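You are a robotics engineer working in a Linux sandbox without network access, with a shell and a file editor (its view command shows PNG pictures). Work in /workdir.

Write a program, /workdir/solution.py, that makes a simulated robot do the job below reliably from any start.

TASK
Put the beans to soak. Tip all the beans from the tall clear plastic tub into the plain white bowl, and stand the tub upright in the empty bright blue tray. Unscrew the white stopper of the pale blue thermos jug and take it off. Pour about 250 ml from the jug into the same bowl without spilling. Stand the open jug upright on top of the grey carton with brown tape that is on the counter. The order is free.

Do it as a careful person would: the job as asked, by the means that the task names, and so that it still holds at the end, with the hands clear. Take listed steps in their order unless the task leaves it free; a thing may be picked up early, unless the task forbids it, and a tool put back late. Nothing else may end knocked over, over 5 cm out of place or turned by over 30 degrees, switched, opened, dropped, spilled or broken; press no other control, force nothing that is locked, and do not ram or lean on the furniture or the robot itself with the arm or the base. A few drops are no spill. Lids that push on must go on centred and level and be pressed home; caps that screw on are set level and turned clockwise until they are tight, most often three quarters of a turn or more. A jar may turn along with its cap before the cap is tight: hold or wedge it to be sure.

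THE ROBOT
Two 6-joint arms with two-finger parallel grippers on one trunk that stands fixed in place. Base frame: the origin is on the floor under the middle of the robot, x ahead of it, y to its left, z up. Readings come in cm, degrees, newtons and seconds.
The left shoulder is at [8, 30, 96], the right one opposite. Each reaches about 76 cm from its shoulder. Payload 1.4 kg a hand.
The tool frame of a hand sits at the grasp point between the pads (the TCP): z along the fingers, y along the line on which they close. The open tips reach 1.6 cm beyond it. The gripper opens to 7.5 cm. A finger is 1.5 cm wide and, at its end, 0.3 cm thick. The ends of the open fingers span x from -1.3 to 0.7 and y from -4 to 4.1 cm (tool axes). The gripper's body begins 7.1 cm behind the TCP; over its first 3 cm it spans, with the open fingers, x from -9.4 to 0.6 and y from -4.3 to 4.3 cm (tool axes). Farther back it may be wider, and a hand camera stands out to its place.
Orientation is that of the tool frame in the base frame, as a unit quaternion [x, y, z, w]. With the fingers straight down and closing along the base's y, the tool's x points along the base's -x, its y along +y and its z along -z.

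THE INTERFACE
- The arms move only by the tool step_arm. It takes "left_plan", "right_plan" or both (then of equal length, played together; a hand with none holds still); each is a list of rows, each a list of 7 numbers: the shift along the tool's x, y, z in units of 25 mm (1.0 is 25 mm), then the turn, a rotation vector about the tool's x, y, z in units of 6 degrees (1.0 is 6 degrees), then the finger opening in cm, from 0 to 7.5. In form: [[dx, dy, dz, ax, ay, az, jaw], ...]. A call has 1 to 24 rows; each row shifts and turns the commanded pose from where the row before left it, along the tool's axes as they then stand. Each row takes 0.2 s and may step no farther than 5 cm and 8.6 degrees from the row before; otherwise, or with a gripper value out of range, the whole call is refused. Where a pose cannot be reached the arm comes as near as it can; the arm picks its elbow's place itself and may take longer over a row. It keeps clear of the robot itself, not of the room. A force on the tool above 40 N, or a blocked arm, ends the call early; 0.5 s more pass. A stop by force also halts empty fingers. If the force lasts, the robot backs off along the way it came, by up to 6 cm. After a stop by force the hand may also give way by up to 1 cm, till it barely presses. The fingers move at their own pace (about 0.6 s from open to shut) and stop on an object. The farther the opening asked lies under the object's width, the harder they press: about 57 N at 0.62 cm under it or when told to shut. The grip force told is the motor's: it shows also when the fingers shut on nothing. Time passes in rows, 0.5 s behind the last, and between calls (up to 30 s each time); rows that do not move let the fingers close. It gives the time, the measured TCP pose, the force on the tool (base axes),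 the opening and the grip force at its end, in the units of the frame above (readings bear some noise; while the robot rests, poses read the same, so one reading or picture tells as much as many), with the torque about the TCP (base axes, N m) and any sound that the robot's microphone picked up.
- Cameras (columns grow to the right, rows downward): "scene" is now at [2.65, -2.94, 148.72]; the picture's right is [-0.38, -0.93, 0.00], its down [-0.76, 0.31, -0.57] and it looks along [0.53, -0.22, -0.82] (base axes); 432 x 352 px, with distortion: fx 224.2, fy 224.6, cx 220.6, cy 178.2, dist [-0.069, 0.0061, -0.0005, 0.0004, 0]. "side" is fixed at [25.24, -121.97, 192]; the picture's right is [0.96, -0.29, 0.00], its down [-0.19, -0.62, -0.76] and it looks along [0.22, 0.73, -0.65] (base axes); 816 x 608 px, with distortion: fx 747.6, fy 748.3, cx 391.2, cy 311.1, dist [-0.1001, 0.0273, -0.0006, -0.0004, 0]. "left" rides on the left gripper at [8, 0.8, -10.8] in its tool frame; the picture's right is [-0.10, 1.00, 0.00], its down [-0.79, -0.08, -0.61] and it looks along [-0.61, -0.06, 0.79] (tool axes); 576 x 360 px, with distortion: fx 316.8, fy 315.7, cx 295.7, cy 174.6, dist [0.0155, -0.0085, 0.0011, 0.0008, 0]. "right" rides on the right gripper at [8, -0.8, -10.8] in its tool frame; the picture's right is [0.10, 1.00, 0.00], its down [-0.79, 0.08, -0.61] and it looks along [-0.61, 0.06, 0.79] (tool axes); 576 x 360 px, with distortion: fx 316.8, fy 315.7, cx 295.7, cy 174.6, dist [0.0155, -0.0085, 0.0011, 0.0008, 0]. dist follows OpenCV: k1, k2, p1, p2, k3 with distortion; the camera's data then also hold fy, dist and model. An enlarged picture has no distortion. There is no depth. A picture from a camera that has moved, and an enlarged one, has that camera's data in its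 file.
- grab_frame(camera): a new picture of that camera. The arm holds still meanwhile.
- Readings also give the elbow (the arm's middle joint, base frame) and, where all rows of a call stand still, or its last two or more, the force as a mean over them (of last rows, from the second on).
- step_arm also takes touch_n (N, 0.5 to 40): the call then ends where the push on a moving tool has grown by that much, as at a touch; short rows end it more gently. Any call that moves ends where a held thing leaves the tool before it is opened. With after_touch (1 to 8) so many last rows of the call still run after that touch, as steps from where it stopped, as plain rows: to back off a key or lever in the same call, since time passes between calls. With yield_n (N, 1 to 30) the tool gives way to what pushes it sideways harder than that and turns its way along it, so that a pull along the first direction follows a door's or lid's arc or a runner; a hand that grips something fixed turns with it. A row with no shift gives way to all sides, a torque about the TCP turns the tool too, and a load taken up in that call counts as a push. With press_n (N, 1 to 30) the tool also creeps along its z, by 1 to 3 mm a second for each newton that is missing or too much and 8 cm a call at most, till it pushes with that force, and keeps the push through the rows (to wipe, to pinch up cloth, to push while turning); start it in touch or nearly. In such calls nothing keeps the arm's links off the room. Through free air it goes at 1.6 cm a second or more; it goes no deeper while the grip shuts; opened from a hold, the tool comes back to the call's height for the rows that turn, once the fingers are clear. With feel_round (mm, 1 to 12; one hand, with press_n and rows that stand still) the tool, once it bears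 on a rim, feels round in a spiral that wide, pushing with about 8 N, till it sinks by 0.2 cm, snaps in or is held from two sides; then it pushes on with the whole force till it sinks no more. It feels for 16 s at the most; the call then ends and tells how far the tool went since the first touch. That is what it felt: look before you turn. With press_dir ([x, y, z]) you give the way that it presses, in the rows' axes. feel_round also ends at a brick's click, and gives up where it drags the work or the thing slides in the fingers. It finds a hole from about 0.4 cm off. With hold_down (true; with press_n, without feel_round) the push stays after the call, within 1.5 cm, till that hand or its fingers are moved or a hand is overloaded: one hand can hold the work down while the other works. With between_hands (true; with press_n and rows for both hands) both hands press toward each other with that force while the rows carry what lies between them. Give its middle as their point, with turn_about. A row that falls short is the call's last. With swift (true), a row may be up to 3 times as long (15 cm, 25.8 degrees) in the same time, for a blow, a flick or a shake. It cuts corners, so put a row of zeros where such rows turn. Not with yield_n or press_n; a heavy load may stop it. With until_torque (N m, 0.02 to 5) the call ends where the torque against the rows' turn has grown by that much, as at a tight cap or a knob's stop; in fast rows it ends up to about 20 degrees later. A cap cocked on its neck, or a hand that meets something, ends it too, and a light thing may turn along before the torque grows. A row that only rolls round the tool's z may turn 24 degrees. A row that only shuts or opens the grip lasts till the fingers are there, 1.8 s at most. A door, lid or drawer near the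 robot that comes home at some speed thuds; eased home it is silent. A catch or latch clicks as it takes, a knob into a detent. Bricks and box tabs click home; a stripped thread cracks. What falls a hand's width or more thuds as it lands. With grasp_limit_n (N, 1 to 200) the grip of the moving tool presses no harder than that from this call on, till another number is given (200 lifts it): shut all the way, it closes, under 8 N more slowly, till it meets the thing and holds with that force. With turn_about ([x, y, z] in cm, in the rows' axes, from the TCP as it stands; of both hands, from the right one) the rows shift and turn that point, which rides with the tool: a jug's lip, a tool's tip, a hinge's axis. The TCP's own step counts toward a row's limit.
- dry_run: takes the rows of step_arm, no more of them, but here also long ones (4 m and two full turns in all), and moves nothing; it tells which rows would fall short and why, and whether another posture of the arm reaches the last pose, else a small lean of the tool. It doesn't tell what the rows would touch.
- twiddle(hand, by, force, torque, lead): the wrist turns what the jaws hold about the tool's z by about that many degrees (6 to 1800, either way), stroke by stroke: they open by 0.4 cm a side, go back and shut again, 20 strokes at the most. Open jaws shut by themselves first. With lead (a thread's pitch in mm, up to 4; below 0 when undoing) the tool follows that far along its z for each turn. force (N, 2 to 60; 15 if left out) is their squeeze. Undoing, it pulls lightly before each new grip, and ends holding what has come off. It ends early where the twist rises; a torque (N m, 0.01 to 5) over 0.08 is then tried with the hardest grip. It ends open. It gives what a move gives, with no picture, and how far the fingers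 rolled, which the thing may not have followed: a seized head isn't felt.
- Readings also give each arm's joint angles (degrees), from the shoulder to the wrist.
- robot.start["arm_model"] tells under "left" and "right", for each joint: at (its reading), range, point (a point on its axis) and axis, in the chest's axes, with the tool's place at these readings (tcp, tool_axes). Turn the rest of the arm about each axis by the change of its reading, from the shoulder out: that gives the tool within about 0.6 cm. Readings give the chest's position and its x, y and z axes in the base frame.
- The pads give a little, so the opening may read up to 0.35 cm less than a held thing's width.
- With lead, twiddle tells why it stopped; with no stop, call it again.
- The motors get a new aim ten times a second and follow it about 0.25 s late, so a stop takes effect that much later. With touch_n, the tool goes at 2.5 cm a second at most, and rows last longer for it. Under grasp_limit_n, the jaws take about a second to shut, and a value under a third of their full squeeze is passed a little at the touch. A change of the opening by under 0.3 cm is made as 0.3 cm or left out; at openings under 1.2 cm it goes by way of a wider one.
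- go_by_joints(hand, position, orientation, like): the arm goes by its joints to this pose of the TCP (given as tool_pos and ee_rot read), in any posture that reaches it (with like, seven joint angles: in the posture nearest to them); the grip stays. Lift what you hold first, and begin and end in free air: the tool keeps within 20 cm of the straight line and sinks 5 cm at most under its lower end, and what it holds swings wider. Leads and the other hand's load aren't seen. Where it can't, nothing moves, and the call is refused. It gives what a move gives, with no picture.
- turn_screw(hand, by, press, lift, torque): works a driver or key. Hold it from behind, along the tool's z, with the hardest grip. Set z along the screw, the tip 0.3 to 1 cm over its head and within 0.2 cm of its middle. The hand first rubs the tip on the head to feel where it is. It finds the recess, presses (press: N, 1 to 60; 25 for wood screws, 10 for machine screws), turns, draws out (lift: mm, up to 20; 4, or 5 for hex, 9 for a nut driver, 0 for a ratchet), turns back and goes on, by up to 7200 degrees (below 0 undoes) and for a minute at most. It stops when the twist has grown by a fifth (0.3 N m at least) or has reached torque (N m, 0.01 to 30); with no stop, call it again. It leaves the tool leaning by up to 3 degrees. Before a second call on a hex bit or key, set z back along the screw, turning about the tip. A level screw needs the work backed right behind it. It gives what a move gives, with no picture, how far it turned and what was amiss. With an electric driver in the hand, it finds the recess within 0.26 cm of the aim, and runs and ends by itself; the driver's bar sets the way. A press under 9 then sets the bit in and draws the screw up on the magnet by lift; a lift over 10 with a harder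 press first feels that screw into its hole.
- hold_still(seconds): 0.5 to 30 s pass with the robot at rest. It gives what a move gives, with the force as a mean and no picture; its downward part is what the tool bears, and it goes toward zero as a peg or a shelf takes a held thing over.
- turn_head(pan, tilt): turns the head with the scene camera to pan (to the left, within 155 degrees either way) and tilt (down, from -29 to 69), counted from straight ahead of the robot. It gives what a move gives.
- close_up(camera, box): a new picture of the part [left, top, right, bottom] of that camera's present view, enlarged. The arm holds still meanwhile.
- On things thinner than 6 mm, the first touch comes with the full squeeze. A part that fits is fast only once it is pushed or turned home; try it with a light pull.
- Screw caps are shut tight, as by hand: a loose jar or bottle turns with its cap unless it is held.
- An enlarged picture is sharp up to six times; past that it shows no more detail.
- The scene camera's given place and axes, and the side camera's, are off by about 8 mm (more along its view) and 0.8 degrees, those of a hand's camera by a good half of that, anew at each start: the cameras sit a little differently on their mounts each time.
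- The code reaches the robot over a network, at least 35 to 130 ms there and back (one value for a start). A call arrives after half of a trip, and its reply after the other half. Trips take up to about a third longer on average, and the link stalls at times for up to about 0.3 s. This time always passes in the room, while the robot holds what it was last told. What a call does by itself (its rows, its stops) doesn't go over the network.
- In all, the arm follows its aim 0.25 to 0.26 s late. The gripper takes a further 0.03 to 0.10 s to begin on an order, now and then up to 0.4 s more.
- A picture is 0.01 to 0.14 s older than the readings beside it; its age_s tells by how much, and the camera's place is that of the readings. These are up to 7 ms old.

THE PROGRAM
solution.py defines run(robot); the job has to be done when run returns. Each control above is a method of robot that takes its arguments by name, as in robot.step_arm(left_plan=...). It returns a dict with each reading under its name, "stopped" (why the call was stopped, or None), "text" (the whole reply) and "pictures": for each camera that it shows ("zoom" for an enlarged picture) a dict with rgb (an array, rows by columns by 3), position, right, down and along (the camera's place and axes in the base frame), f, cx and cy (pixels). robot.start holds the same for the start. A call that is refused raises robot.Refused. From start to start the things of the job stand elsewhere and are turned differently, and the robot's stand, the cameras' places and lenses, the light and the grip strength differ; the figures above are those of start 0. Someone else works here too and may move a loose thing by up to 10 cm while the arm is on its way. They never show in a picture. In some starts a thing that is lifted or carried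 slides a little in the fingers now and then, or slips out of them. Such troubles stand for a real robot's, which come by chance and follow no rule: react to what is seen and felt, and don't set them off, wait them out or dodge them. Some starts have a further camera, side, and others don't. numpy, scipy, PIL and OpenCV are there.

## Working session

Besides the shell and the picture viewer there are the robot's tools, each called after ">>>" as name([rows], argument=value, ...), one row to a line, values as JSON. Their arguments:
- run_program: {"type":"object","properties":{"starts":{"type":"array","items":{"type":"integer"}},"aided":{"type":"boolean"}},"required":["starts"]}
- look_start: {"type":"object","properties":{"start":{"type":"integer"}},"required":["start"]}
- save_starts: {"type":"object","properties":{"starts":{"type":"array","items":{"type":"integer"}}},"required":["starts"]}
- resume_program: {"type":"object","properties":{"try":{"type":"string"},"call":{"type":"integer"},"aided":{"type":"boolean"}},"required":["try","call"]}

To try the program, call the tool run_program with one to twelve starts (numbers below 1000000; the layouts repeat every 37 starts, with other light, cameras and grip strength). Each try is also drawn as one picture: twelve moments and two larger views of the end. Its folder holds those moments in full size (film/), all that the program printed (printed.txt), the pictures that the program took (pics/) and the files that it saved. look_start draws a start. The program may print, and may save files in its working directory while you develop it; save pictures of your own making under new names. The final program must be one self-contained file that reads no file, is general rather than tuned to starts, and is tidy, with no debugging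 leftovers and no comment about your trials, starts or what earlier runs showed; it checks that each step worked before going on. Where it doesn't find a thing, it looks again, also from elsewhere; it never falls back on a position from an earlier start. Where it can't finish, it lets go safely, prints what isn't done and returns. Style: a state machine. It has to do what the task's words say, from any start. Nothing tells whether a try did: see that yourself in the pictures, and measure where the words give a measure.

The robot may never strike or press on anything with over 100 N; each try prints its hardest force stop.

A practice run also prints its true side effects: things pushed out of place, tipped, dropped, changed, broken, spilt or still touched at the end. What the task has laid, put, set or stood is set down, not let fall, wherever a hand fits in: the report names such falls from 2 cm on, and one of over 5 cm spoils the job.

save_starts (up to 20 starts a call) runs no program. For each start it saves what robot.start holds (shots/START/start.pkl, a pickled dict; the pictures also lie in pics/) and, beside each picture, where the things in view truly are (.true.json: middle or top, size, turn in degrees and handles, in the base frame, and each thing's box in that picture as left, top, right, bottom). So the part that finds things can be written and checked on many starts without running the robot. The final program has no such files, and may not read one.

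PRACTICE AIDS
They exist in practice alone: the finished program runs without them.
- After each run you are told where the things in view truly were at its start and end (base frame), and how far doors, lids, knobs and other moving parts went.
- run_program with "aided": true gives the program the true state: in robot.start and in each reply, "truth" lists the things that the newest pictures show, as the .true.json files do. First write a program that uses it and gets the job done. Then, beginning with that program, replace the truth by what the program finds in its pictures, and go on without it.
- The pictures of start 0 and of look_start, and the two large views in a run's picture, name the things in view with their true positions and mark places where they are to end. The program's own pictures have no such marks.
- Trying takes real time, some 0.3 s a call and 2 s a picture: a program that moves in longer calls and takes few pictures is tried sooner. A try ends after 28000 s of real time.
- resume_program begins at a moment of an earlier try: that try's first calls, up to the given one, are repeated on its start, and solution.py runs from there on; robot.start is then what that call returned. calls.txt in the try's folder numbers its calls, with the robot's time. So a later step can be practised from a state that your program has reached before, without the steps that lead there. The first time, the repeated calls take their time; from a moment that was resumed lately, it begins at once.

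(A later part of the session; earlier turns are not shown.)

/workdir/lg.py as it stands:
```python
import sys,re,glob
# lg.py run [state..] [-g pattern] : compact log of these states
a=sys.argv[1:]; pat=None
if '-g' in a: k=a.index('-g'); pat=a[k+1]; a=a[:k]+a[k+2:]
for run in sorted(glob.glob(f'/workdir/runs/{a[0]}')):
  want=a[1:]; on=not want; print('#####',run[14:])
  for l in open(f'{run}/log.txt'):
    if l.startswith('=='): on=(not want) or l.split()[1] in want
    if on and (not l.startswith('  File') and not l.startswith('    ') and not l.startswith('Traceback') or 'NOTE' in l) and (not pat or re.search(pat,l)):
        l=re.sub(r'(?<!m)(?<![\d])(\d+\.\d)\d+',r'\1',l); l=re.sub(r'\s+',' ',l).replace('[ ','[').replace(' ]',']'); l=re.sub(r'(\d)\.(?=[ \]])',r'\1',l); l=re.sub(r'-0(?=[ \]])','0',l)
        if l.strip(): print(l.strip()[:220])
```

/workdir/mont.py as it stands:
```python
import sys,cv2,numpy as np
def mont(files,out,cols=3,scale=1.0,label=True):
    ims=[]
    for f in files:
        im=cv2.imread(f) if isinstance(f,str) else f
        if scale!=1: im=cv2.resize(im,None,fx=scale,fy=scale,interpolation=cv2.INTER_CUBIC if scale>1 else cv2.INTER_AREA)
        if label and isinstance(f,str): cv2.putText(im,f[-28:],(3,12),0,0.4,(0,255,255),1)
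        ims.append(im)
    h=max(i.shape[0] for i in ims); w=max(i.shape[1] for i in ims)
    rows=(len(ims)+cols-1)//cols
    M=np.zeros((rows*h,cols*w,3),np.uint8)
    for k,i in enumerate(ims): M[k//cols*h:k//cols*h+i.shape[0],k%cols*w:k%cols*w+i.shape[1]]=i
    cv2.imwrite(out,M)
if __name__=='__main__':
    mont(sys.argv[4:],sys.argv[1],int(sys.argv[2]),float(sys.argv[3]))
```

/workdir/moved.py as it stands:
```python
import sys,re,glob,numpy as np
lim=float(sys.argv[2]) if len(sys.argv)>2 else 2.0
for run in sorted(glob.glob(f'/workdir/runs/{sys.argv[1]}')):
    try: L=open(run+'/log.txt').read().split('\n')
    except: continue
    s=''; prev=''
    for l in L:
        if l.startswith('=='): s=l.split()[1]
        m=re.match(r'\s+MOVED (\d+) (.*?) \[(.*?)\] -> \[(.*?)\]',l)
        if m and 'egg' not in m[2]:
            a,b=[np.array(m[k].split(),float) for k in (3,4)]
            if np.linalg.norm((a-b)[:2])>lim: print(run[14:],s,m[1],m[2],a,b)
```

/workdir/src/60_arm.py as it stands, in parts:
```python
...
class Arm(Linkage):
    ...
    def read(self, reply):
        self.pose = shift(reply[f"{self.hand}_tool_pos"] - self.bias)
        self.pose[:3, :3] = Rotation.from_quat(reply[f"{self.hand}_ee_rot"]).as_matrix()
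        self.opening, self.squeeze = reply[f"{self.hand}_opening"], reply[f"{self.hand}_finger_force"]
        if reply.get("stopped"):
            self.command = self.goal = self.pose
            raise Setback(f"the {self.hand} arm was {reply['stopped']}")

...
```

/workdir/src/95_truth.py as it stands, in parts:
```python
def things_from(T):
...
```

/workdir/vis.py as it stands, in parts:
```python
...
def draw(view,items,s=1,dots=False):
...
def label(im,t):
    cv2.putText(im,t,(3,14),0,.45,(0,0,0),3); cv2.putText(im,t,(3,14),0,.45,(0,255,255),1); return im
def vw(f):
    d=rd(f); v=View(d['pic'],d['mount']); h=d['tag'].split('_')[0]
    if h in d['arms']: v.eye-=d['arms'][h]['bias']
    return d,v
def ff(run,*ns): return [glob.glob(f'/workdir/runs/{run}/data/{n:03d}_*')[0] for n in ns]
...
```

```bash
cd /workdir; mkdir -p old/v30; cp -r src solution.py old/v30/; python moved.py '030*' 1.5; python lg.py 030_start84 | head -70
```

```text
030_start110 hold_jug 40 thermos jug [42.4 23.  97.1] [43.2 21.5 97.1]
030_start110 hold_jug 42 thermos jug [43.2 21.5 97.1] [43.6 19.9 97.1]
030_start110 hold_jug 44 thermos jug [43.6 19.9 97.1] [43.7 17.7 97.1]
030_start110 hold_jug 46 thermos jug [43.7 17.7 97.1] [43.8 15.8 97.1]
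030_start110 hold_jug 81 thermos jug [43.9 14.6 97.1] [43.8 13.1 97.1]
030_start110 hold_jug 83 thermos jug [43.8 13.1 97.1] [43.5 11.5 97.1]
030_start110 hold_jug 88 thermos jug [43.5 11.5 97.1] [42.5  9.5 97.1]
030_start110 hold_jug 188 thermos jug [40.2 10.6 97.1] [40.7  8.7 97.1]
030_start110 hold_jug 190 thermos jug [40.7  8.7 97.1] [40.7  7.  97.1]
030_start110 hold_jug 192 thermos jug [40.7  7.  97.1] [40.5  5.4 97.1]
030_start110 hold_jug 247 thermos jug [40.7  4.5 97.1] [40.5  2.4 97.1]
030_start110 hold_jug 250 thermos jug [40.5  2.4 97.1] [40.   0.8 97.1]
030_start110 hold_jug 252 thermos jug [40.   0.8 97.1] [39.1 -0.9 97.1]
030_start83 take_tub 472 bean tub [ 52.7 -37.7  90.5] [ 55.5 -39.   91.3]
030_start83 take_tub 482 bean tub [ 55.5 -39.   91.3] [ 57.5 -39.8  90.9]
030_start83 let_go 494 bean tub [ 59.1 -41.5  94.1] [ 55.9 -39.8  93.6]
030_start83 let_go 495 bean tub [ 55.9 -39.8  93.6] [ 54.3 -38.9  99.8]
030_start83 let_go 496 bean tub [ 54.3 -38.9  99.8] [ 20.4 -64.7 111.6]
030_start83 let_go 497 bean tub [ 20.4 -64.7 111.6] [ 14.8 -63.8 105.6]
030_start87 take_tub 423 bean tub [ 32.1 -44.9  90.5] [ 32.6 -46.4  90.5]
030_start91 tip_beans 723 noodle bowl [ 51.3 -24.3  89.2] [ 51.6 -26.1  90.2]
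030_start91 check_beans 724 noodle bowl [ 51.6 -26.1  90.2] [ 49.5 -28.7  90.4]
030_start91 tip_beans 740 noodle bowl [ 49.  -28.6  90.3] [ 49.3 -35.6  90.3]
030_start91 tip_beans 743 noodle bowl [ 49.3 -35.6  90.3] [ 51.7 -35.8  90.3]
030_start91 place_tub 749 noodle bowl [ 51.7 -35.8  90.3] [ 56.3 -35.2  90.3]
##### 030_start84
== unfold None t0 real 0
NOTE 1 step_arm left joints allow a turn about the tool's z of: [120.0, -120.0]
[2 8] l unfold at [15.1 62.1 112.1] err [0.1 0.1 0.1] [0 0 0] W 0.0 op 7.5 F 0
NOTE 3 step_arm right joints allow a turn about the tool's z of: [120.0, -120.0]
[4 15] r unfold at [14.9 -62.1 112] err [-0.1 -0.1 0] [0 0 0] W 0.0 op 7.5 F 0
== survey 4 t15 real 29
#2 inspect jug m0.66 [37.4 17.7 86.4] y-61 t1.8 guess [-0.1 -0.1 0.1] t1.5 true [36.8 17.8 85] y-61 t0
#3 inspect jug m0.20 [46.4 23.9 85.4] y-133 t1.5 guess [0.1 0.1 -0.2] t1.5 true [36.8 17.8 85] y-61 t0
#4 inspect jug m0.26 [37.8 25.3 82.2] y-141 t1.1 guess [-0.1 -0.1 0.1] t0.8 true [36.8 17.8 85] y-61 t0
#6 inspect bowl m0.96 [46.8 -13.3 85.7] y162 t1.1 guess [-1.2 0.2 0.7] t0.0 true [46.2 -13.1 85] y-170 t0
#7 inspect bowl m0.54 [96.8 37.2 84.2] y-158 t2.5 guess [-3.7 -3.3 -0.8] t0.0 true [46.2 -13.1 85] y-170 t0
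#8 inspect bowl m0.35 [104.1 68.5 82.1] y-143 t2.4 guess [3.6 2.5 -2.9] t0.0 true [46.2 -13.1 85] y-170 t0
#10 inspect tray m0.92 [79.6 -19.4 86] y0 t1.1 guess [-1.4 0.1 1] t0.0 true [79 -19 85] y0 tNone
#11 inspect tray m0.51 [70 -20.7 84.1] y1 t1.2 guess [-0.5 0.3 -0.9] t0.0 true [79 -19 85] y0 tNone
#12 inspect tray m0.51 [78.7 -13 86.7] y-1 t0.8 guess [-2.3 -2.5 1.7] t0.0 true [79 -19 85] y0 tNone
#14 inspect carton m0.67 [74.3 13.5 85.3] y3 t1.7 guess [-0.7 0 0.3] t0.0 true [72.7 13.5 85] y-177 t0
#15 inspect carton m0.45 [70.7 13.2 85.5] y3 t1.1 guess [4.7 -0.3 0.5] t0.0 true [72.7 13.5 85] y-177 t0
#16 inspect carton m0.52 [80.4 13.9 81.5] y3 t1.6 guess [-3.6 0.4 -3.5] t0.0 true [72.7 13.5 85] y-177 t0
#18 inspect tub m0.92 [48.3 -41.2 85.7] y137 t0.6 guess [-1.2 0.8 0.7] t0.0 true [47.9 -40.9 85] y-109 t0
#19 inspect tub m0.39 [74.1 -52.6 83.2] y142 t2.4 guess [2.1 -0.1 -1.8] t0.0 true [47.9 -40.9 85] y-109 t0
#20 inspect tub m0.40 [90.6 -75.7 81.6] y134 t0.4 guess [0.6 -0.7 -3.4] t0.0 true [47.9 -40.9 85] y-109 t0
standing jug [38.1 17.7 85] -61
standing bowl [47.3 -13.3 85] 162
standing tray [80.5 -19.6 85] 0
standing carton [74.2 13.1 85] 3
standing tub [48.9 -41.3 85] 137
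== turn_jug 27 t29 real 100
[28 34] l travel at [29.3 18.8 113.2] err [-0.1 0.1 0] [1 0 -1] W 0.0 op 7.5 F 0
#23 inspect jug m0.51 [38.2 17.3 84.3] y-62 t0.6 guess [0.1 -0.4 -0.7] t0.0 true [36.8 17.8 85] y-61 t0
#25 inspect jug m0.52 [38.7 17.6 84] y-60 t0.4 guess [0.3 0.1 -0.7] t0.5 true [36.8 17.8 85] y-61 t0
#26 inspect jug m0.23 [49.1 24.9 81.7] y-86 t0.8 guess [0.4 0.3 -0.6] t0.9 true [36.8 17.8 85] y-61 t0
[32 34] l settle at [29.3 18.8 113.2] err [-0.1 0.1 0] [1 0 -1] W 0.0 op 7.5 F 0
#27 sight knob m0.49 off [-1.5 -0.5 1.3] rot [-5 -3 3] bias [0 0 0] jug [35.3, 20.4, 97.1] y119 t0 stopper [36.7, 17.8, 109.3] y119 t0
[34 40] l glide at [32.8 18.4 110.9] err [-0.1 0.1 0.2] [0 0 0] W 0.0 op 7.5 F 0
[34 40] l settle at [32.8 18.4 110.9] err [-0.1 0.1 0.2] [0 0 0] W 0.0 op 7.5 F 0
#28 sight knob m0.57 off [0.1 0.1 -0.1] rot [-5 -1 -6] bias [-1.5 -0.3 1.3] jug [35.3, 20.4, 97.1] y119 t0 stopper [36.7, 17.8, 109.3] y119 t0
[36 42] l glide at [38.1 17.9 110.1] err [-0.2 0.2 -0.6] [0 1 0] W 0.0 op 7.5 F 0
[37 43] l settle at [38.4 17.6 110.7] err [0 -0.1 0] [0 0 0] W 0.0 op 7.5 F 0
#29 sight knob m0.48 off [-0.2 -0.2 -0.1] rot [-3 -5 -7] bias [-1.4 -0.2 1.2] jug [35.3, 20.4, 97.1] y119 t0 stopper [36.7, 17.8, 109.3] y119 t0
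[39 45] l set_jaw at [38.6 17.8 110.8] err [0 -0.1 0] [0 0 0] W 0.0 op 3.5 F 54
[40 46] l relax at [38.5 17.8 110.8] err [0 0 0] [0 0 0] W 0.0 op 3.5 F 54
[45 50] l lift at [38.2 17.9 111.7] err [-0.4 0 -1.6] [1 3 0] W 10.0 op 3.5 F 54
[47 51] l weigh at [38.3 17.7 112.7] err [-0.2 -0.1 -0.6] [0 1 0] W 13.2 op 3.5 F 54
[48 52] l glide at [38.4 17.6 113.3] err [-0.2 -0.2 0] [0 1 0] W 13.2 op 3.5 F 54
[49 53] l glide at [38.4 17.6 113.4] err [-0.2 -0.1 0.1] [0 0 0] W 13.2 op 3.5 F 54
[50 54] l glide at [38.4 17.6 113.3] err [-0.1 -0.1 0] [0 1 0] W 13.2 op 3.5 F 53
[51 55] l glide at [38.3 17.6 113.4] err [-0.2 0 0.1] [0 0 0] W 13.2 op 3.5 F 54
[52 55] l glide at [38.2 17.7 113.3] err [-0.3 0.1 0] [0 0 1] W 13.2 op 3.5 F 54
[53 56] l glide at [38.2 17.7 112.9] err [-0.3 0.1 -0.3] [0 0 0] W 13.2 op 3.5 F 54
[54 57] l glide at [38.2 17.7 113] err [-0.2 0.1 -0.2] [0 0 1] W 13.2 op 3.5 F 54
[55 58] l glide at [38.2 17.6 113] err [-0.2 0.1 -0.2] [1 0 1] W 13.2 op 3.5 F 54
[56 59] l glide at [38.2 17.6 113.1] err [-0.1 0.2 -0.2] [1 0 1] W 13.2 op 3.5 F 53
[57 60] l glide at [38.2 17.5 113] err [-0.2 0.1 -0.2] [1 0 1] W 13.2 op 3.5 F 54
[70 70] l land at [38 17.4 110.8] err [0 0 0] [0 0 0] W 0.0 op 3.5 F 53
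[71 71] l relax at [38 17.4 110.8] err [0 0 0] [0 0 0] W 0.0 op 3.5 F 53
[72 72] l release at [37.7 17.4 110.6] err [-0.2 0 -0.2] [0 1 0] W 0.0 op 7.4 F 0
[73 74] l glide at [36.9 19.6 110.8] err [0.1 0 -0.5] [0 1 0] W 0.0 op 7.4 F 0
[74 75] l glide at [35.7 21.8 113.5] err [0 0 -0.2] [0 0 0] W 0.0 op 7.4 F 0
[75 80] l travel at [15.2 61.9 112] err [0.2 -0.1 0] [0 0 -1] W 0.0 op 7.4 F 0
[76 80] l hop at [14.9 61.9 112.3] err [-0.1 -0.1 0.3] [0 0 0] W 0.0 op 7.4 F 0
== review 76 t80 real 240
#31 inspect jug m0.62 [36.3 16.1 85.2] y-120 t1.8 guess [0.1 0.1 -0.2] t1.6 true [34.7 16.5 85] y-119 t0
#32 inspect jug m0.64 [36.5 16.1 84.8] y-158 t1.2 guess [-4.7 -1.4 3.4] t3.1 true [34.7 16.5 85] y-119 t0
#33 inspect mouth m0.60 [36.9 16.1 83.6] y-143 t1.2 guess [0.4 -0.1 -1.2] t1.2 true [34.7 16.5 85] y-119 t0
standing jug [36 16.1 85] -158
#34 is_open False m0.62 tilt 120.0/119.8
#35 inspect bowl m0.97 [47.5 -13.8 84.7] y162 t1.2 guess [0.2 -0.5 -0.3] t0.0 true [46.2 -13.1 85] y-170 t0
#36 inspect tray m0.91 [80.4 -19.9 85.1] y0 t1.3 guess [-0.1 -0.3 0.1] t0.0 true [79 -19 85] y0 tNone
#37 inspect tub m0.93 [48.8 -41.6 85] y135 t0.2 guess [-0.1 -0.3 0] t0.0 true [47.9 -40.9 85] y-109 t0Exception ignored on flushing sys.stdout:
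BrokenPipeError: [Errno 32] Broken pipe
```

```bash
cd /workdir; python lg.py 030_start84 | sed -n 71,100p; cat > /tmp/a.py <<'E'
exec(open('vis.py').read())
ims=[]
for f in ff('030_start84',31,32)+ff('030_start110',2,3):
    d,v=vw(f); th=things_from(d['T'])['jug']
    ims.append(cv2.resize(label(draw(v,[(d['seen'],jug_outline,(0,0,255))],2),f[-20:]+' %.2f'%d['match']),(700,600)))
cv2.imwrite('/tmp/m.png',np.vstack([np.hstack(ims[:2]),np.hstack(ims[2:])]))
E
python /tmp/a.py; sed -n 1,110p src/72_models.py
```

```text
#38 inspect carton m0.67 [74.6 12.9 84.5] y3 t0.8 guess [0.4 -0.2 -0.5] t0.0 true [72.7 13.5 85] y-177 t0
#40 inspect carton m0.67 [74.9 12.9 84.3] y3 t1.0 guess [0.7 -0.2 -0.7] t0.0 true [72.7 13.5 85] y-177 t0
#41 inspect carton m0.42 [65.2 12.3 85.4] y3 t2.8 guess [0 0.7 0.4] t0.0 true [72.7 13.5 85] y-177 t0
#42 inspect carton m0.52 [79 13.2 81.4] y3 t2.4 guess [-4.2 0.1 -3.6] t0.0 true [72.7 13.5 85] y-177 t0
== turn_jug 89 t80 real 272
== hold_jug 89 t80 real 272
[90 94] l travel at [44.1 27.9 97.2] err [0.2 0.3 0.4] [1 -1 0] W 0.0 op 4.9 F 0
#43 inspect jug m0.66 [36.3 16.1 85.2] y-158 t1.5 guess [0.3 0 0.2] t0.0 true [34.7 16.5 85] y-119 t0
#45 inspect jug m0.66 [36.3 16.1 85.3] y-120 t2.0 guess [0 0 0.1] t1.5 true [34.7 16.5 85] y-119 t0
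#46 inspect jug m0.25 [44 21.9 85.9] y-111 t1.0 guess [0.1 0 -0.2] t0.7 true [34.7 16.5 85] y-119 t0
#47 inspect jug m0.28 [32.8 21 85.9] y133 t0.9 guess [-0.3 -1.9 3.6] t0.9 true [34.7 16.5 85] y-119 t0
[96 100] l settle at [43.9 27.7 96.7] err [-0.1 0.1 -0.1] [0 0 0] W 0.0 op 4.9 F 0
#48 sight handle m0.32 off [-2.4 -4.6 0.8] rot [-3 -4 5] bias [0 0 0] jug [36.2, 19.1, 97.1] y61 t0 stopper [34.8, 16.5, 109.3] y61 t0
!! SETBACK hold_jug Setback('the left hand does not see the jug')
== recover 97 t100 real 298
== let_go 99 t103 real 301
[100 103] l relax at [43.8 27.8 96.6] err [0 0.1 0] [0 0 0] W 0.0 op 4.9 F 0
[101 104] l release at [43.8 27.8 96.6] err [0 0.1 0] [0 0 0] W 0.0 op 4.9 F 0
[102 106] l glide at [42 31.6 97] err [-0.1 -0.2 0.3] [0 0 0] W 0.0 op 4.9 F 0
[103 108] l glide at [42.4 37.5 96] err [2 1.5 -1.7] [2 3 5] W 0.0 op 4.9 F 0
[103 108] l travel at [42.4 37.5 96] err [2 1.5 -1.7] [2 3 5] W 0.0 op 4.9 F 0
!! SETBACK let_go Setback('no clear way for the left arm')
== recover 103 t108 real 309
== let_go 105 t110 real 311
[105 110] l travel at [42.4 37.5 96] err [2 1.5 -1.7] [2 3 5] W 0.0 op 4.9 F 0
!! SETBACK let_go Setback('no clear way for the left arm')
== recover 105 t110 real 311
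== let_go 107 t112 real 314
[107 112] l travel at [42.4 37.5 96] err [2 1.5 -1.7] [2 3 5] W 0.0 op 4.9 F 0
!! SETBACK let_go Setback('no clear way for the left arm')
FINGER = [(-4.03, 3.75, -3.54), (-1.45, 3.75, 0.42), (-0.3, 3.75, 1.53), (0.71, 3.75, 1.38), (0.71, 4.0, 1.28),
          (0.71, 4.46, -1.32), (0.71, 5.49, -3.74)]
JUG_SHAPE = [(6.5, 1.05), (6.5, 16.7), (5.6, 18.2), (4.7, 18.8), (4.6, 19.5), (3.15, 21.2), (3.15, 24.2)]
KNOB_SHAPE = [(1.6, 24.2), (1.6, 24.6), (1.9, 25.9), (1.3, 26.35)]
OUTER_RIM, INNER_RIM = (3.15, 0.72), (2.62, 0.62)       # the radius, and how far the spout is drawn out
HANDLE = [(-6.5, 0.0, 16.55), (-10.6, 0.0, 16.2), (-11.65, 0.0, 14.8), (-11.65, 0.0, 7.7), (-10.8, 0.0, 6.4),
          (-6.5, 0.0, 4.0)]
SPOUT_GAP = 2.85 * heading(np.arange(-20.0, 21.0, 10.0)) + JUG_LIP[2] * Z


def fingers_outline(eye):
    finger = strokes(FINGER, 0.3)
    return np.concatenate([finger, finger * (1.0, -1.0, 1.0)])


def jug_rim(radius, spout):
    ways = np.arange(-180.0, 181.0, 7.5)
    return scaled(radius + spout * np.cos(np.radians(np.clip(2.0 * ways, -90.0, 90.0))) ** 2, heading(ways))


def neck_outline(eye, spacing):
    (_, low), (_, high) = JUG_SHAPE[-2:]
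    rim = jug_rim(*OUTER_RIM)
    turn = wrap(bearing(rim - eye) - bearing(-eye))
    parts = [strokes(rim + z * Z, spacing) for z in (low, high)]
    parts += [strokes([rim[k] + low * Z, rim[k] + high * Z], spacing / 2) for k in (turn.argmin(), turn.argmax())]
    return np.concatenate(parts)


def mouth_outline(eye):
    rims = [strokes(jug_rim(*rim) + JUG_LIP[2] * Z, 0.25) for rim in (OUTER_RIM, INNER_RIM)]
    return unhidden(np.concatenate(rims), KNOB_SHAPE, eye)


def knob_outline(eye, spacing):
    parts = [flanks(KNOB_SHAPE, eye, spacing / 2), hoop(*KNOB_SHAPE[2], spacing), hoop(*KNOB_SHAPE[3], spacing)]
    return unhidden(np.concatenate(parts + [neck_outline(eye, spacing)]), JUG_SHAPE + KNOB_SHAPE, eye)


def top_outline(eye):
    return np.concatenate([knob_outline(eye, 0.35), unhidden(flanks(JUG_SHAPE[1:-1], eye, 0.5), JUG_SHAPE, eye)])


def handle_outline(eye):
    parts = [tube(HANDLE, HANDLE_RADIUS, eye, 0.4), flanks(JUG_SHAPE[:2], eye, 0.6)]
    return unhidden(np.concatenate(parts), JUG_SHAPE, eye)


def body_outline(eye):
    return unhidden(np.concatenate([flanks(JUG_SHAPE[:-1], eye, 0.8), hoop(*JUG_SHAPE[0], 0.8)]), JUG_SHAPE, eye)


def bare_jug_outline(eye):
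    return np.concatenate([body_outline(eye), knob_outline(eye, 0.8)])


def loop_outline(eye):
    return unhidden(tube(HANDLE, HANDLE_RADIUS, eye, 0.8), JUG_SHAPE, eye)


def jug_outline(eye):
    return np.concatenate([bare_jug_outline(eye), loop_outline(eye)])


def held_jug_outline(eye):
    top = np.concatenate([neck_outline(eye, 0.5), strokes(jug_rim(*INNER_RIM) + JUG_LIP[2] * Z, 0.5)])
    return np.concatenate([body_outline(eye), unhidden(top, JUG_SHAPE, eye)])


def open_jug_outline(eye):
    return np.concatenate([held_jug_outline(eye), loop_outline(eye)])


def tub_outline(eye):
    foot = unhidden(hoop(*TUB_PROFILE[0], 0.6), TUB_PROFILE, eye)
    return np.concatenate([flanks(TUB_PROFILE, eye, 0.4), hoop(*TUB_PROFILE[-1], 0.5), foot])


def tub_top_outline(eye):
    upper = [(radius_at(TUB_PROFILE, 5.0), 5.0), TUB_PROFILE[-1]]
    return np.concatenate([flanks(upper, eye, 0.4), hoop(*TUB_PROFILE[-1], 0.5)])


def bowl_outline(eye):
    return hoop(BOWL_RADIUS, BOWL_HEIGHT, 0.6)


def corners(size, height):
    return vector([1.0, -1.0, -1.0, 1.0, 1.0], [1.0, 1.0, -1.0, -1.0, 1.0], 0.0) * size / 2 + height * Z


def carton_outline(eye):
    top, foot = corners(CARTON_SIZE, CARTON_SIZE[2]), corners(CARTON_SIZE, 0.0)
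    lines = [top] + [[top[0] * (1, 0, 1) + side * TAPE_WIDTH * Y, top[1] * (1, 0, 1) + side * TAPE_WIDTH * Y]
                     for side in (-0.5, 0.5)]
    for k in range(4):
        middle = (foot[k] + foot[k + 1]) / 2
        if dot(eye - middle, middle) > 0:
            lines.append([top[k], foot[k], foot[k + 1], top[k + 1]])
    return np.concatenate([strokes(line, 1.2) for line in lines])


def tray_outline(eye):
    rims = [corners(np.add(TRAY_SIZE, grown), height) for grown, height in ((0.3, 7.1), (-2.1, 7.4))]
    return np.concatenate([strokes([0.9 * a + 0.1 * b, 0.1 * a + 0.9 * b], 1.0)
                           for rim in rims for a, b in zip(rim, rim[1:])])


@dataclass
class Part:
```

```bash
cd /workdir; python lg.py 030_start110 survey turn_jug hold_jug review let_go recover unscrew -g 'inspect (jug|mouth)|sight|==|!!|standing jug|MOVED.*jug' | cut -c1-175 | head -120
```

```text
##### 030_start110
== survey 4 t15 real 31
#2 inspect jug m0.72 [39.8 21.8 83.9] y-133 t1.6 guess [0.1 0.1 -0.2] t1.6 true [39.8 21.3 85] y-133 t0
#3 inspect jug m0.73 [39.9 21.9 83.8] y-142 t1.5 guess [-2.6 -2.4 2.4] t1.2 true [39.8 21.3 85] y-133 t0
#4 inspect mouth m0.85 [38.7 20.9 84] y-133 t0.9 guess [-1.2 -0.9 0.2] t1.5 true [39.8 21.3 85] y-133 t0
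standing jug [40.5 21.7 85] -133
== turn_jug 27 t29 real 97
== hold_jug 27 t29 real 97
#23 inspect jug m0.72 [40.2 21.4 85.1] y-132 t1.1 guess [-0.2 -0.3 0.1] t0.0 true [39.8 21.3 85] y-133 t0
#25 inspect jug m0.73 [40.1 21.3 85] y-133 t0.9 guess [0 -0.1 0] t0.8 true [39.8 21.3 85] y-133 t0
#26 inspect jug m0.72 [40.9 21.8 84.8] y-138 t2.0 guess [-3.6 -3.4 3.4] t2.5 true [39.8 21.3 85] y-133 t0
#27 sight handle m0.56 off [0.2 -1.1 -0.7] rot [-7 3 2] bias [0 0 0] jug [41.8, 23.5, 97.1] y47 t0 stopper [39.8, 21.3, 109.3] y47 t0
#28 sight handle m0.65 off [0 0.4 -0.3] rot [-7 2 2] bias [-0.6 -1 -0.7] jug [41.8, 23.5, 97.1] y47 t0 stopper [39.8, 21.3, 109.3] y47 t0
#29 sight handle m0.49 off [1.8 -0.1 0] rot [-7 1 -1] bias [-0.3 -0.7 -1] jug [42.5, 22.8, 97.1] y42 t0 stopper [40.3, 20.8, 109.3] y42 t0
#30 sight handle m0.42 off [1.8 -0.6 0] rot [-6 4 -5] bias [1 -2 -1] jug [43.2, 21.5, 97.1] y34 t0 stopper [40.7, 19.8, 109.3] y34 t0
#31 sight handle m0.38 off [1.8 -1.4 -0.2] rot [-7 2 -4] bias [1.9 -3.6 -1] jug [43.6, 19.9, 97.1] y27 t0 stopper [41.0, 18.6, 109.3] y27 t0
#32 sight handle m0.36 off [1.6 -1.3 0.1] rot [-9 -10 -6] bias [2.3 -5.8 -1.2] jug [43.7, 17.7, 97.1] y24 t0 stopper [41.0, 16.5, 109.3] y24 t0
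!! SETBACK hold_jug Setback('the left hand does not get round the jug')
== recover 46 t49 real 179
== let_go 48 t51 real 185
== review 54 t61 real 224
#34 inspect jug m0.75 [41.5 14.9 85.1] y-147 t0.9 guess [0.1 0.1 0.1] t0.8 true [41 14.7 85] y-159 t0
#35 inspect jug m0.22 [53.7 18 85.9] y113 t1.5 guess [-0.3 -0.1 0.5] t1.0 true [41 14.7 85] y-159 t0
#36 inspect mouth m0.88 [40.4 14.6 85.7] y-159 t0.2 guess [-1.1 -0.3 0.6] t0.9 true [41 14.7 85] y-159 t0
standing jug [41.4 15 85] -159
== turn_jug 67 t61 real 284
== hold_jug 67 t61 real 284
#46 inspect jug m0.74 [41.9 15 85.4] y-158 t2.5 guess [0.5 0 0.4] t0.0 true [41 14.7 85] y-159 t0
#48 inspect jug m0.75 [41.9 15 85.5] y-149 t2.8 guess [-0.1 0 0.1] t2.5 true [41 14.7 85] y-159 t0
#49 inspect jug m0.22 [53.7 18.1 85.9] y114 t1.8 guess [-0.1 0 0.3] t1.3 true [41 14.7 85] y-159 t0
#50 inspect jug m0.23 [45.2 24.6 84.9] y36 t0.8 guess [0.2 0 -0.1] t0.5 true [41 14.7 85] y-159 t0
#51 sight handle m0.60 off [0.1 -0.8 -0.3] rot [-6 2 3] bias [0 0 0] jug [43.8, 15.8, 97.1] y21 t0 stopper [41.0, 14.7, 109.3] y21 t0
#52 sight handle m0.63 off [0.1 0.3 -0.4] rot [-7 1 3] bias [-0.7 -0.4 -0.3] jug [43.8, 15.8, 97.1] y21 t0 stopper [41.0, 14.7, 109.3] y21 t0
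#53 sight handle m0.45 off [1.6 -0.3 -0.2] rot [-7 2 0] bias [-0.4 -0.3 -0.7] jug [43.9, 14.6, 97.1] y15 t0 stopper [41.0, 13.8, 109.3] y15 t0
#54 sight handle m0.39 off [1.8 -0.8 -0.1] rot [-8 3 -4] bias [-0.1 -2 -0.9] jug [43.8, 13.1, 97.1] y9 t0 stopper [40.8, 12.7, 109.3] y9 t0
#55 sight handle m0.37 off [1.8 -1.1 0] rot [-5 4 -6] bias [-0.1 -3.9 -1] jug [43.5, 11.5, 97.1] y2 t0 stopper [40.5, 11.4, 109.3] y2 t0
#56 sight handle m0.32 off [-0.3 -1.4 -0.7] rot [-8 1 0] bias [-0.5 -6 -1] jug [42.5, 9.5, 97.1] y-2 t0 stopper [39.5, 9.7, 109.3] y-2 t0
!! SETBACK hold_jug Setback('the left hand has no good grip')
== recover 92 t96 real 412
== let_go 94 t98 real 421
== review 100 t110 real 458
#58 inspect jug m0.72 [40.5 9.5 85.6] y179 t2.6 guess [-0.1 0 0.3] t2.1 true [39.6 9.3 85] y177 t0
#59 inspect jug m0.70 [40.2 9.4 84.6] y-155 t0.6 guess [-3.9 -2.1 3.1] t1.6 true [39.6 9.3 85] y177 t0
#60 inspect mouth m0.84 [39.3 9.5 85.5] y178 t0.6 guess [-1.1 0 -0.1] t2.6 true [39.6 9.3 85] y177 t0
standing jug [40.3 9.6 85] 178
== turn_jug 113 t110 real 502
#70 inspect jug m0.71 [40.5 9.5 85.4] y178 t2.4 guess [0.2 0 0.4] t0.0 true [39.6 9.3 85] y177 t0
#72 inspect jug m0.71 [40.5 9.5 85.6] y178 t2.8 guess [0 0 0.2] t2.3 true [39.6 9.3 85] y177 t0
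#73 inspect jug m0.70 [40.7 9.6 85] y178 t2.1 guess [-3 -1.7 3.6] t0.5 true [39.6 9.3 85] y177 t0
#74 inspect jug m0.61 [40.6 9.6 84.8] y-157 t1.2 guess [-4.6 -0.5 3.4] t0.5 true [39.6 9.3 85] y177 t0
#75 sight knob m0.48 off [0.1 -1.1 -0.3] rot [-8 1 -2] bias [0 0 0] jug [42.6, 9.1, 97.1] y-3 t0 stopper [39.6, 9.2, 109.3] y-3 t0
#76 sight knob m0.56 off [0 0.3 -0.2] rot [-8 -1 2] bias [-1.1 -0.3 -0.3] jug [42.6, 9.1, 97.1] y-3 t0 stopper [39.6, 9.2, 109.3] y-3 t0
#77 sight knob m0.41 off [0 0 0.1] rot [-6 -3 -2] bias [-0.8 -0.2 -0.5] jug [42.6, 9.1, 97.1] y-3 t0 stopper [39.6, 9.2, 109.3] y-3 t0
== review 162 t171 real 814
#79 inspect jug m0.72 [38.4 9.5 85.5] y-142 t2.9 guess [0.2 0 0.1] t2.2 true [37.4 9.3 85] y-142 t0
#80 inspect jug m0.67 [38.5 9.6 84.9] y-169 t1.6 guess [-3.3 -1.9 3.5] t1.4 true [37.4 9.3 85] y-142 t0
#81 inspect mouth m0.81 [37.3 8.9 85.6] y-141 t1.2 guess [-1.2 -0.6 0.1] t2.9 true [37.4 9.3 85] y-142 t0
standing jug [38.2 9.5 85] -141
== turn_jug 175 t171 real 863
== hold_jug 175 t171 real 863
#91 inspect jug m0.71 [38.4 9.5 85.4] y-142 t2.6 guess [0.3 0 0.4] t0.0 true [37.4 9.3 85] y-142 t0
#93 inspect jug m0.70 [38.4 9.5 85.6] y-143 t2.6 guess [0 0 0.4] t1.7 true [37.4 9.3 85] y-142 t0
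#94 inspect jug m0.67 [38.6 9.5 84.9] y-143 t2.1 guess [-3.6 -2.2 3.5] t1.2 true [37.4 9.3 85] y-142 t0
#95 sight handle m0.54 off [0.3 -1 -0.9] rot [-6 1 1] bias [0 0 0] jug [39.8, 11.1, 97.1] y38 t0 stopper [37.5, 9.2, 109.3] y38 t0
#96 sight handle m0.61 off [0 0.4 -0.2] rot [-7 2 1] bias [-0.6 -0.9 -0.9] jug [39.8, 11.1, 97.1] y38 t0 stopper [37.5, 9.2, 109.3] y38 t0
#97 sight handle m0.52 off [1.8 -0.2 0.2] rot [-7 1 -4] bias [-0.3 -0.6 -1.1] jug [40.4, 10.3, 97.1] y32 t0 stopper [37.8, 8.7, 109.3] y32 t0
#98 sight handle m0.44 off [1.8 -0.9 -0.3] rot [-7 4 -7] bias [0.7 -2.1 -0.9] jug [40.7, 8.7, 97.1] y25 t0 stopper [37.9, 7.4, 109.3] y25 t0
#99 sight handle m0.35 off [1.2 -1.1 -0.2] rot [-6 5 -6] bias [1.1 -4.1 -1.2] jug [40.7, 7.0, 97.1] y18 t0 stopper [37.9, 6.1, 109.3] y18 t0
#100 sight handle m0.34 off [0.7 -1.2 -0.3] rot [-5 8 -3] bias [1 -5.8 -1.4] jug [40.5, 5.3, 97.1] y17 t0 stopper [37.7, 4.5, 109.3] y17 t0
== unscrew 200 t204 real 944
#101 sight knob m0.44 off [-4 -3.6 -0.3] rot [1 1 -4] bias [0 0 0] jug [41.0, 5.5, 97.1] y17 t0 stopper [38.2, 4.6, 109.3] y17 t0
!! SETBACK unscrew Setback('the right hand does not see the jug')
== recover 204 t211 real 963
== let_go 206 t214 real 970
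== review 219 t237 real 1027
#103 inspect jug m0.70 [38.7 4.4 85.3] y-157 t2.4 guess [0 0 -0.1] t2.5 true [37.6 4.1 85] y-162 t0
#104 inspect jug m0.69 [38.7 4.3 85.1] y-156 t1.8 guess [-3.8 -1.7 3.7] t1.4 true [37.6 4.1 85] y-162 t0
#105 inspect jug m0.70 [38.6 4.3 85.6] y-158 t2.7 guess [1.6 0.6 -1.1] t1.8 true [37.6 4.1 85] y-162 t0
#106 inspect mouth m0.85 [37.4 4.2 85.6] y-162 t0.6 guess [-1.2 -0.2 0.3] t2.4 true [37.6 4.1 85] y-162 t0
standing jug [38.3 4.4 85] -162
== turn_jug 233 t237 real 1070
== hold_jug 233 t237 real 1070
#116 inspect jug m0.70 [38.6 4.4 85.4] y-163 t2.5 guess [0.3 0 0.4] t0.0 true [37.6 4.1 85] y-162 t0
#118 inspect jug m0.70 [38.6 4.3 85.6] y-157 t2.7 guess [-0.1 0 0.2] t2.5 true [37.6 4.1 85] y-162 t0
#119 inspect jug m0.67 [38.9 4.3 84.9] y-157 t2.1 guess [-2.9 -1.3 3.5] t2.2 true [37.6 4.1 85] y-162 t0
#120 inspect jug m0.70 [38.7 4.3 85.2] y-157 t2.2 guess [3.6 -3.1 3.6] t1.9 true [37.6 4.1 85] y-162 t0
#121 sight handle m0.51 off [1.6 -1.1 0.1] rot [-7 4 0] bias [0 0 0] jug [40.5, 5.0, 97.1] y18 t0 stopper [37.6, 4.1, 109.3] y18 t0
#122 sight handle m0.62 off [-1.7 0.3 -1] rot [-7 1 3] bias [-0.6 -1.8 0.1] jug [40.5, 5.0, 97.1] y18 t0 stopper [37.6, 4.1, 109.3] y18 t0
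#123 sight handle m0.53 off [1.8 -0.1 0.1] rot [-7 1 -2] bias [-0.8 -0.1 -0.9] jug [40.7, 4.0, 97.1] y12 t0 stopper [37.8, 3.4, 109.3] y12 t0
#124 sight handle m0.38 off [1.8 -0.8 -0.3] rot [-7 3 -4] bias [-0.3 -1.9 -0.8] jug [40.5, 2.4, 97.1] y4 t0 stopper [37.6, 2.1, 109.3] y4 t0
#125 sight handle m0.37 off [1.6 -1.2 0] rot [-6 5 -6] bias [-0.5 -3.8 -1.1] jug [40.0, 0.8, 97.1] y-3 t0 stopper [37.0, 0.9, 109.3] y-3 t0
#126 sight handle m0.32 off [0.5 -1.4 0] rot [-8 -2 -2] bias [-1.1 -5.7 -1.1] jug [39.1, -0.9, 97.1] y-8 t0 stopper [36.1, -0.5, 109.3] y-8 t0
!! SETBACK hold_jug Setback('the left hand has no good grip')
== recover 254 t268 real 1141
== let_go 256 t270 real 1148
== review 263 t283 real 1199
#128 inspect jug m0.68 [37.1 -0.7 85.4] y174 t2.4 guess [0 0 0.2] t1.8 true [36 -1 85] y172 t0
#129 inspect jug m0.35 [40.8 -1.5 80.6] y176 t2.9 guess [-5.3 -1.8 -3.3] t0.9 true [36 -1 85] y172 t0
#130 inspect jug m0.66 [37.1 -0.8 85.4] y174 t2.4 guess [0.8 0.1 -0.9] t2.4 true [36 -1 85] y172 t0
#131 inspect mouth m0.85 [36.1 -0.6 85.6] y172 t0.8 guess [-1 0.1 0.2] t2.4 true [36 -1 85] y172 t0
standing jug [36.8 -0.7 85] 172
== turn_jug 277 t283 real 1261
== hold_jug 277 t283 real 1261
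#141 inspect jug m0.67 [37.1 -0.8 85.4] y174 t2.4 guess [0.3 -0.1 0.4] t0.0 true [36 -1 85] y172 t0
#143 inspect jug m0.67 [37.1 -0.8 85.4] y174 t2.4 guess [0 0 0.2] t1.8 true [36 -1 85] y172 t0
#144 inspect jug m0.62 [37.3 -0.7 85] y-172 t1.8 guess [-3.8 -1.1 3.5] t1.2 true [36 -1 85] y172 t0
#145 inspect jug m0.24 [29.3 7.2 84.4] y91 t0.8 guess [-0.2 -0.1 0.5] t0.8 true [36 -1 85] y172 t0
#146 sight handle m0.59 off [-0.2 -1.1 -0.1] rot [-6 1 3] bias [0 0 0] jug [39.0, -1.4, 97.1] y-8 t0 stopper [36.1, -1.0, 109.3] y-8 t0
#147 sight handle m0.66 off [0.1 0.3 -0.3] rot [-6 1 3] bias [-1 0.4 -0.1] jug [39.0, -1.4, 97.1] y-8 t0 stopper [36.1, -1.0, 109.3] y-8 t0
#148 sight handle m0.50 off [0.8 -0.3 0] rot [-7 -1 2] bias [-0.8 0.3 -0.4] jug [39.0, -1.6, 97.1] y-9 t0 stopper [36.1, -1.1, 109.3] y-9 t0
#149 sight handle m0.50 off [1.1 -0.6 -0.1] rot [-7 -2 -3] bias [-1.1 -0.5 -0.3] jug [38.3, -2.3, 97.1] y-12 t0 stopper [35.4, -1.7, 109.3] y-12 t0
== unscrew 302 t317 real 1357
#150 sight knob m0.49 off [-1.4 0 -0.3] rot [0 1 3] bias [0 0 0] jug [38.0, -2.2, 97.1] y-12 t0 stopper [35.1, -1.7, 109.3] y-12 t0
#151 sight knob m0.56 off [0.5 0 0.4] rot [0 -8 -4] bias [-1 -0.9 -0.3] jug [38.0, -2.2, 97.1] y-12 t0 stopper [35.1, -1.7, 109.3] y-12 t0
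#152 sight knob m0.46 off [-0.8 -0.1 -0.1] rot [1 -2 0] bias [-0.7 -0.6 0] jug [38.0, -2.2, 97.1] y-12 t0 stopper [35.1, -1.7, 109.3] y-12 t0
#153 sight knob m0.47 off [0 0 0] rot [0 -2 -4] bias [-1.2 -1.2 -0.1] jug [38.0, -2.2, 97.1] y-12 t0 stopper [35.1, -1.6, 109.3] y-12 t0
#154 sight knob m0.52 off [-0.2 -0.2 -0.3] rot [-1 -1 2] bias [-1.1 -1.2 -0.1] jug [38.0, -2.3, 97.1] y-11 t0 stopper [35.1, -1.7, 109.3] y34 t0
#155 sight knob m0.46 off [0.2 -0.1 0] rot [-1 -1 1] bias [-1.4 -1.3 -0.4] jug [38.0, -2.3, 97.1] y-11 t0 stopper [35.1, -1.7, 109.3] y34 t0
#156 sight knob m0.50 off [-0.1 0.1 0.1] rot [-1 -2 2] bias [-1.2 -1.4 -0.4] jug [38.0, -2.3, 97.1] y-11 t0 stopper [35.1, -1.7, 109.4] y124 t0
#157 sight knob m0.46 off [0.1 -0.1 0] rot [-1 1 -4] bias [-1.4 -1.3 -0.3] jug [38.0, -2.3, 97.1] y-11 t0 stopper [35.1, -1.7, 109.4] y124 t0
```

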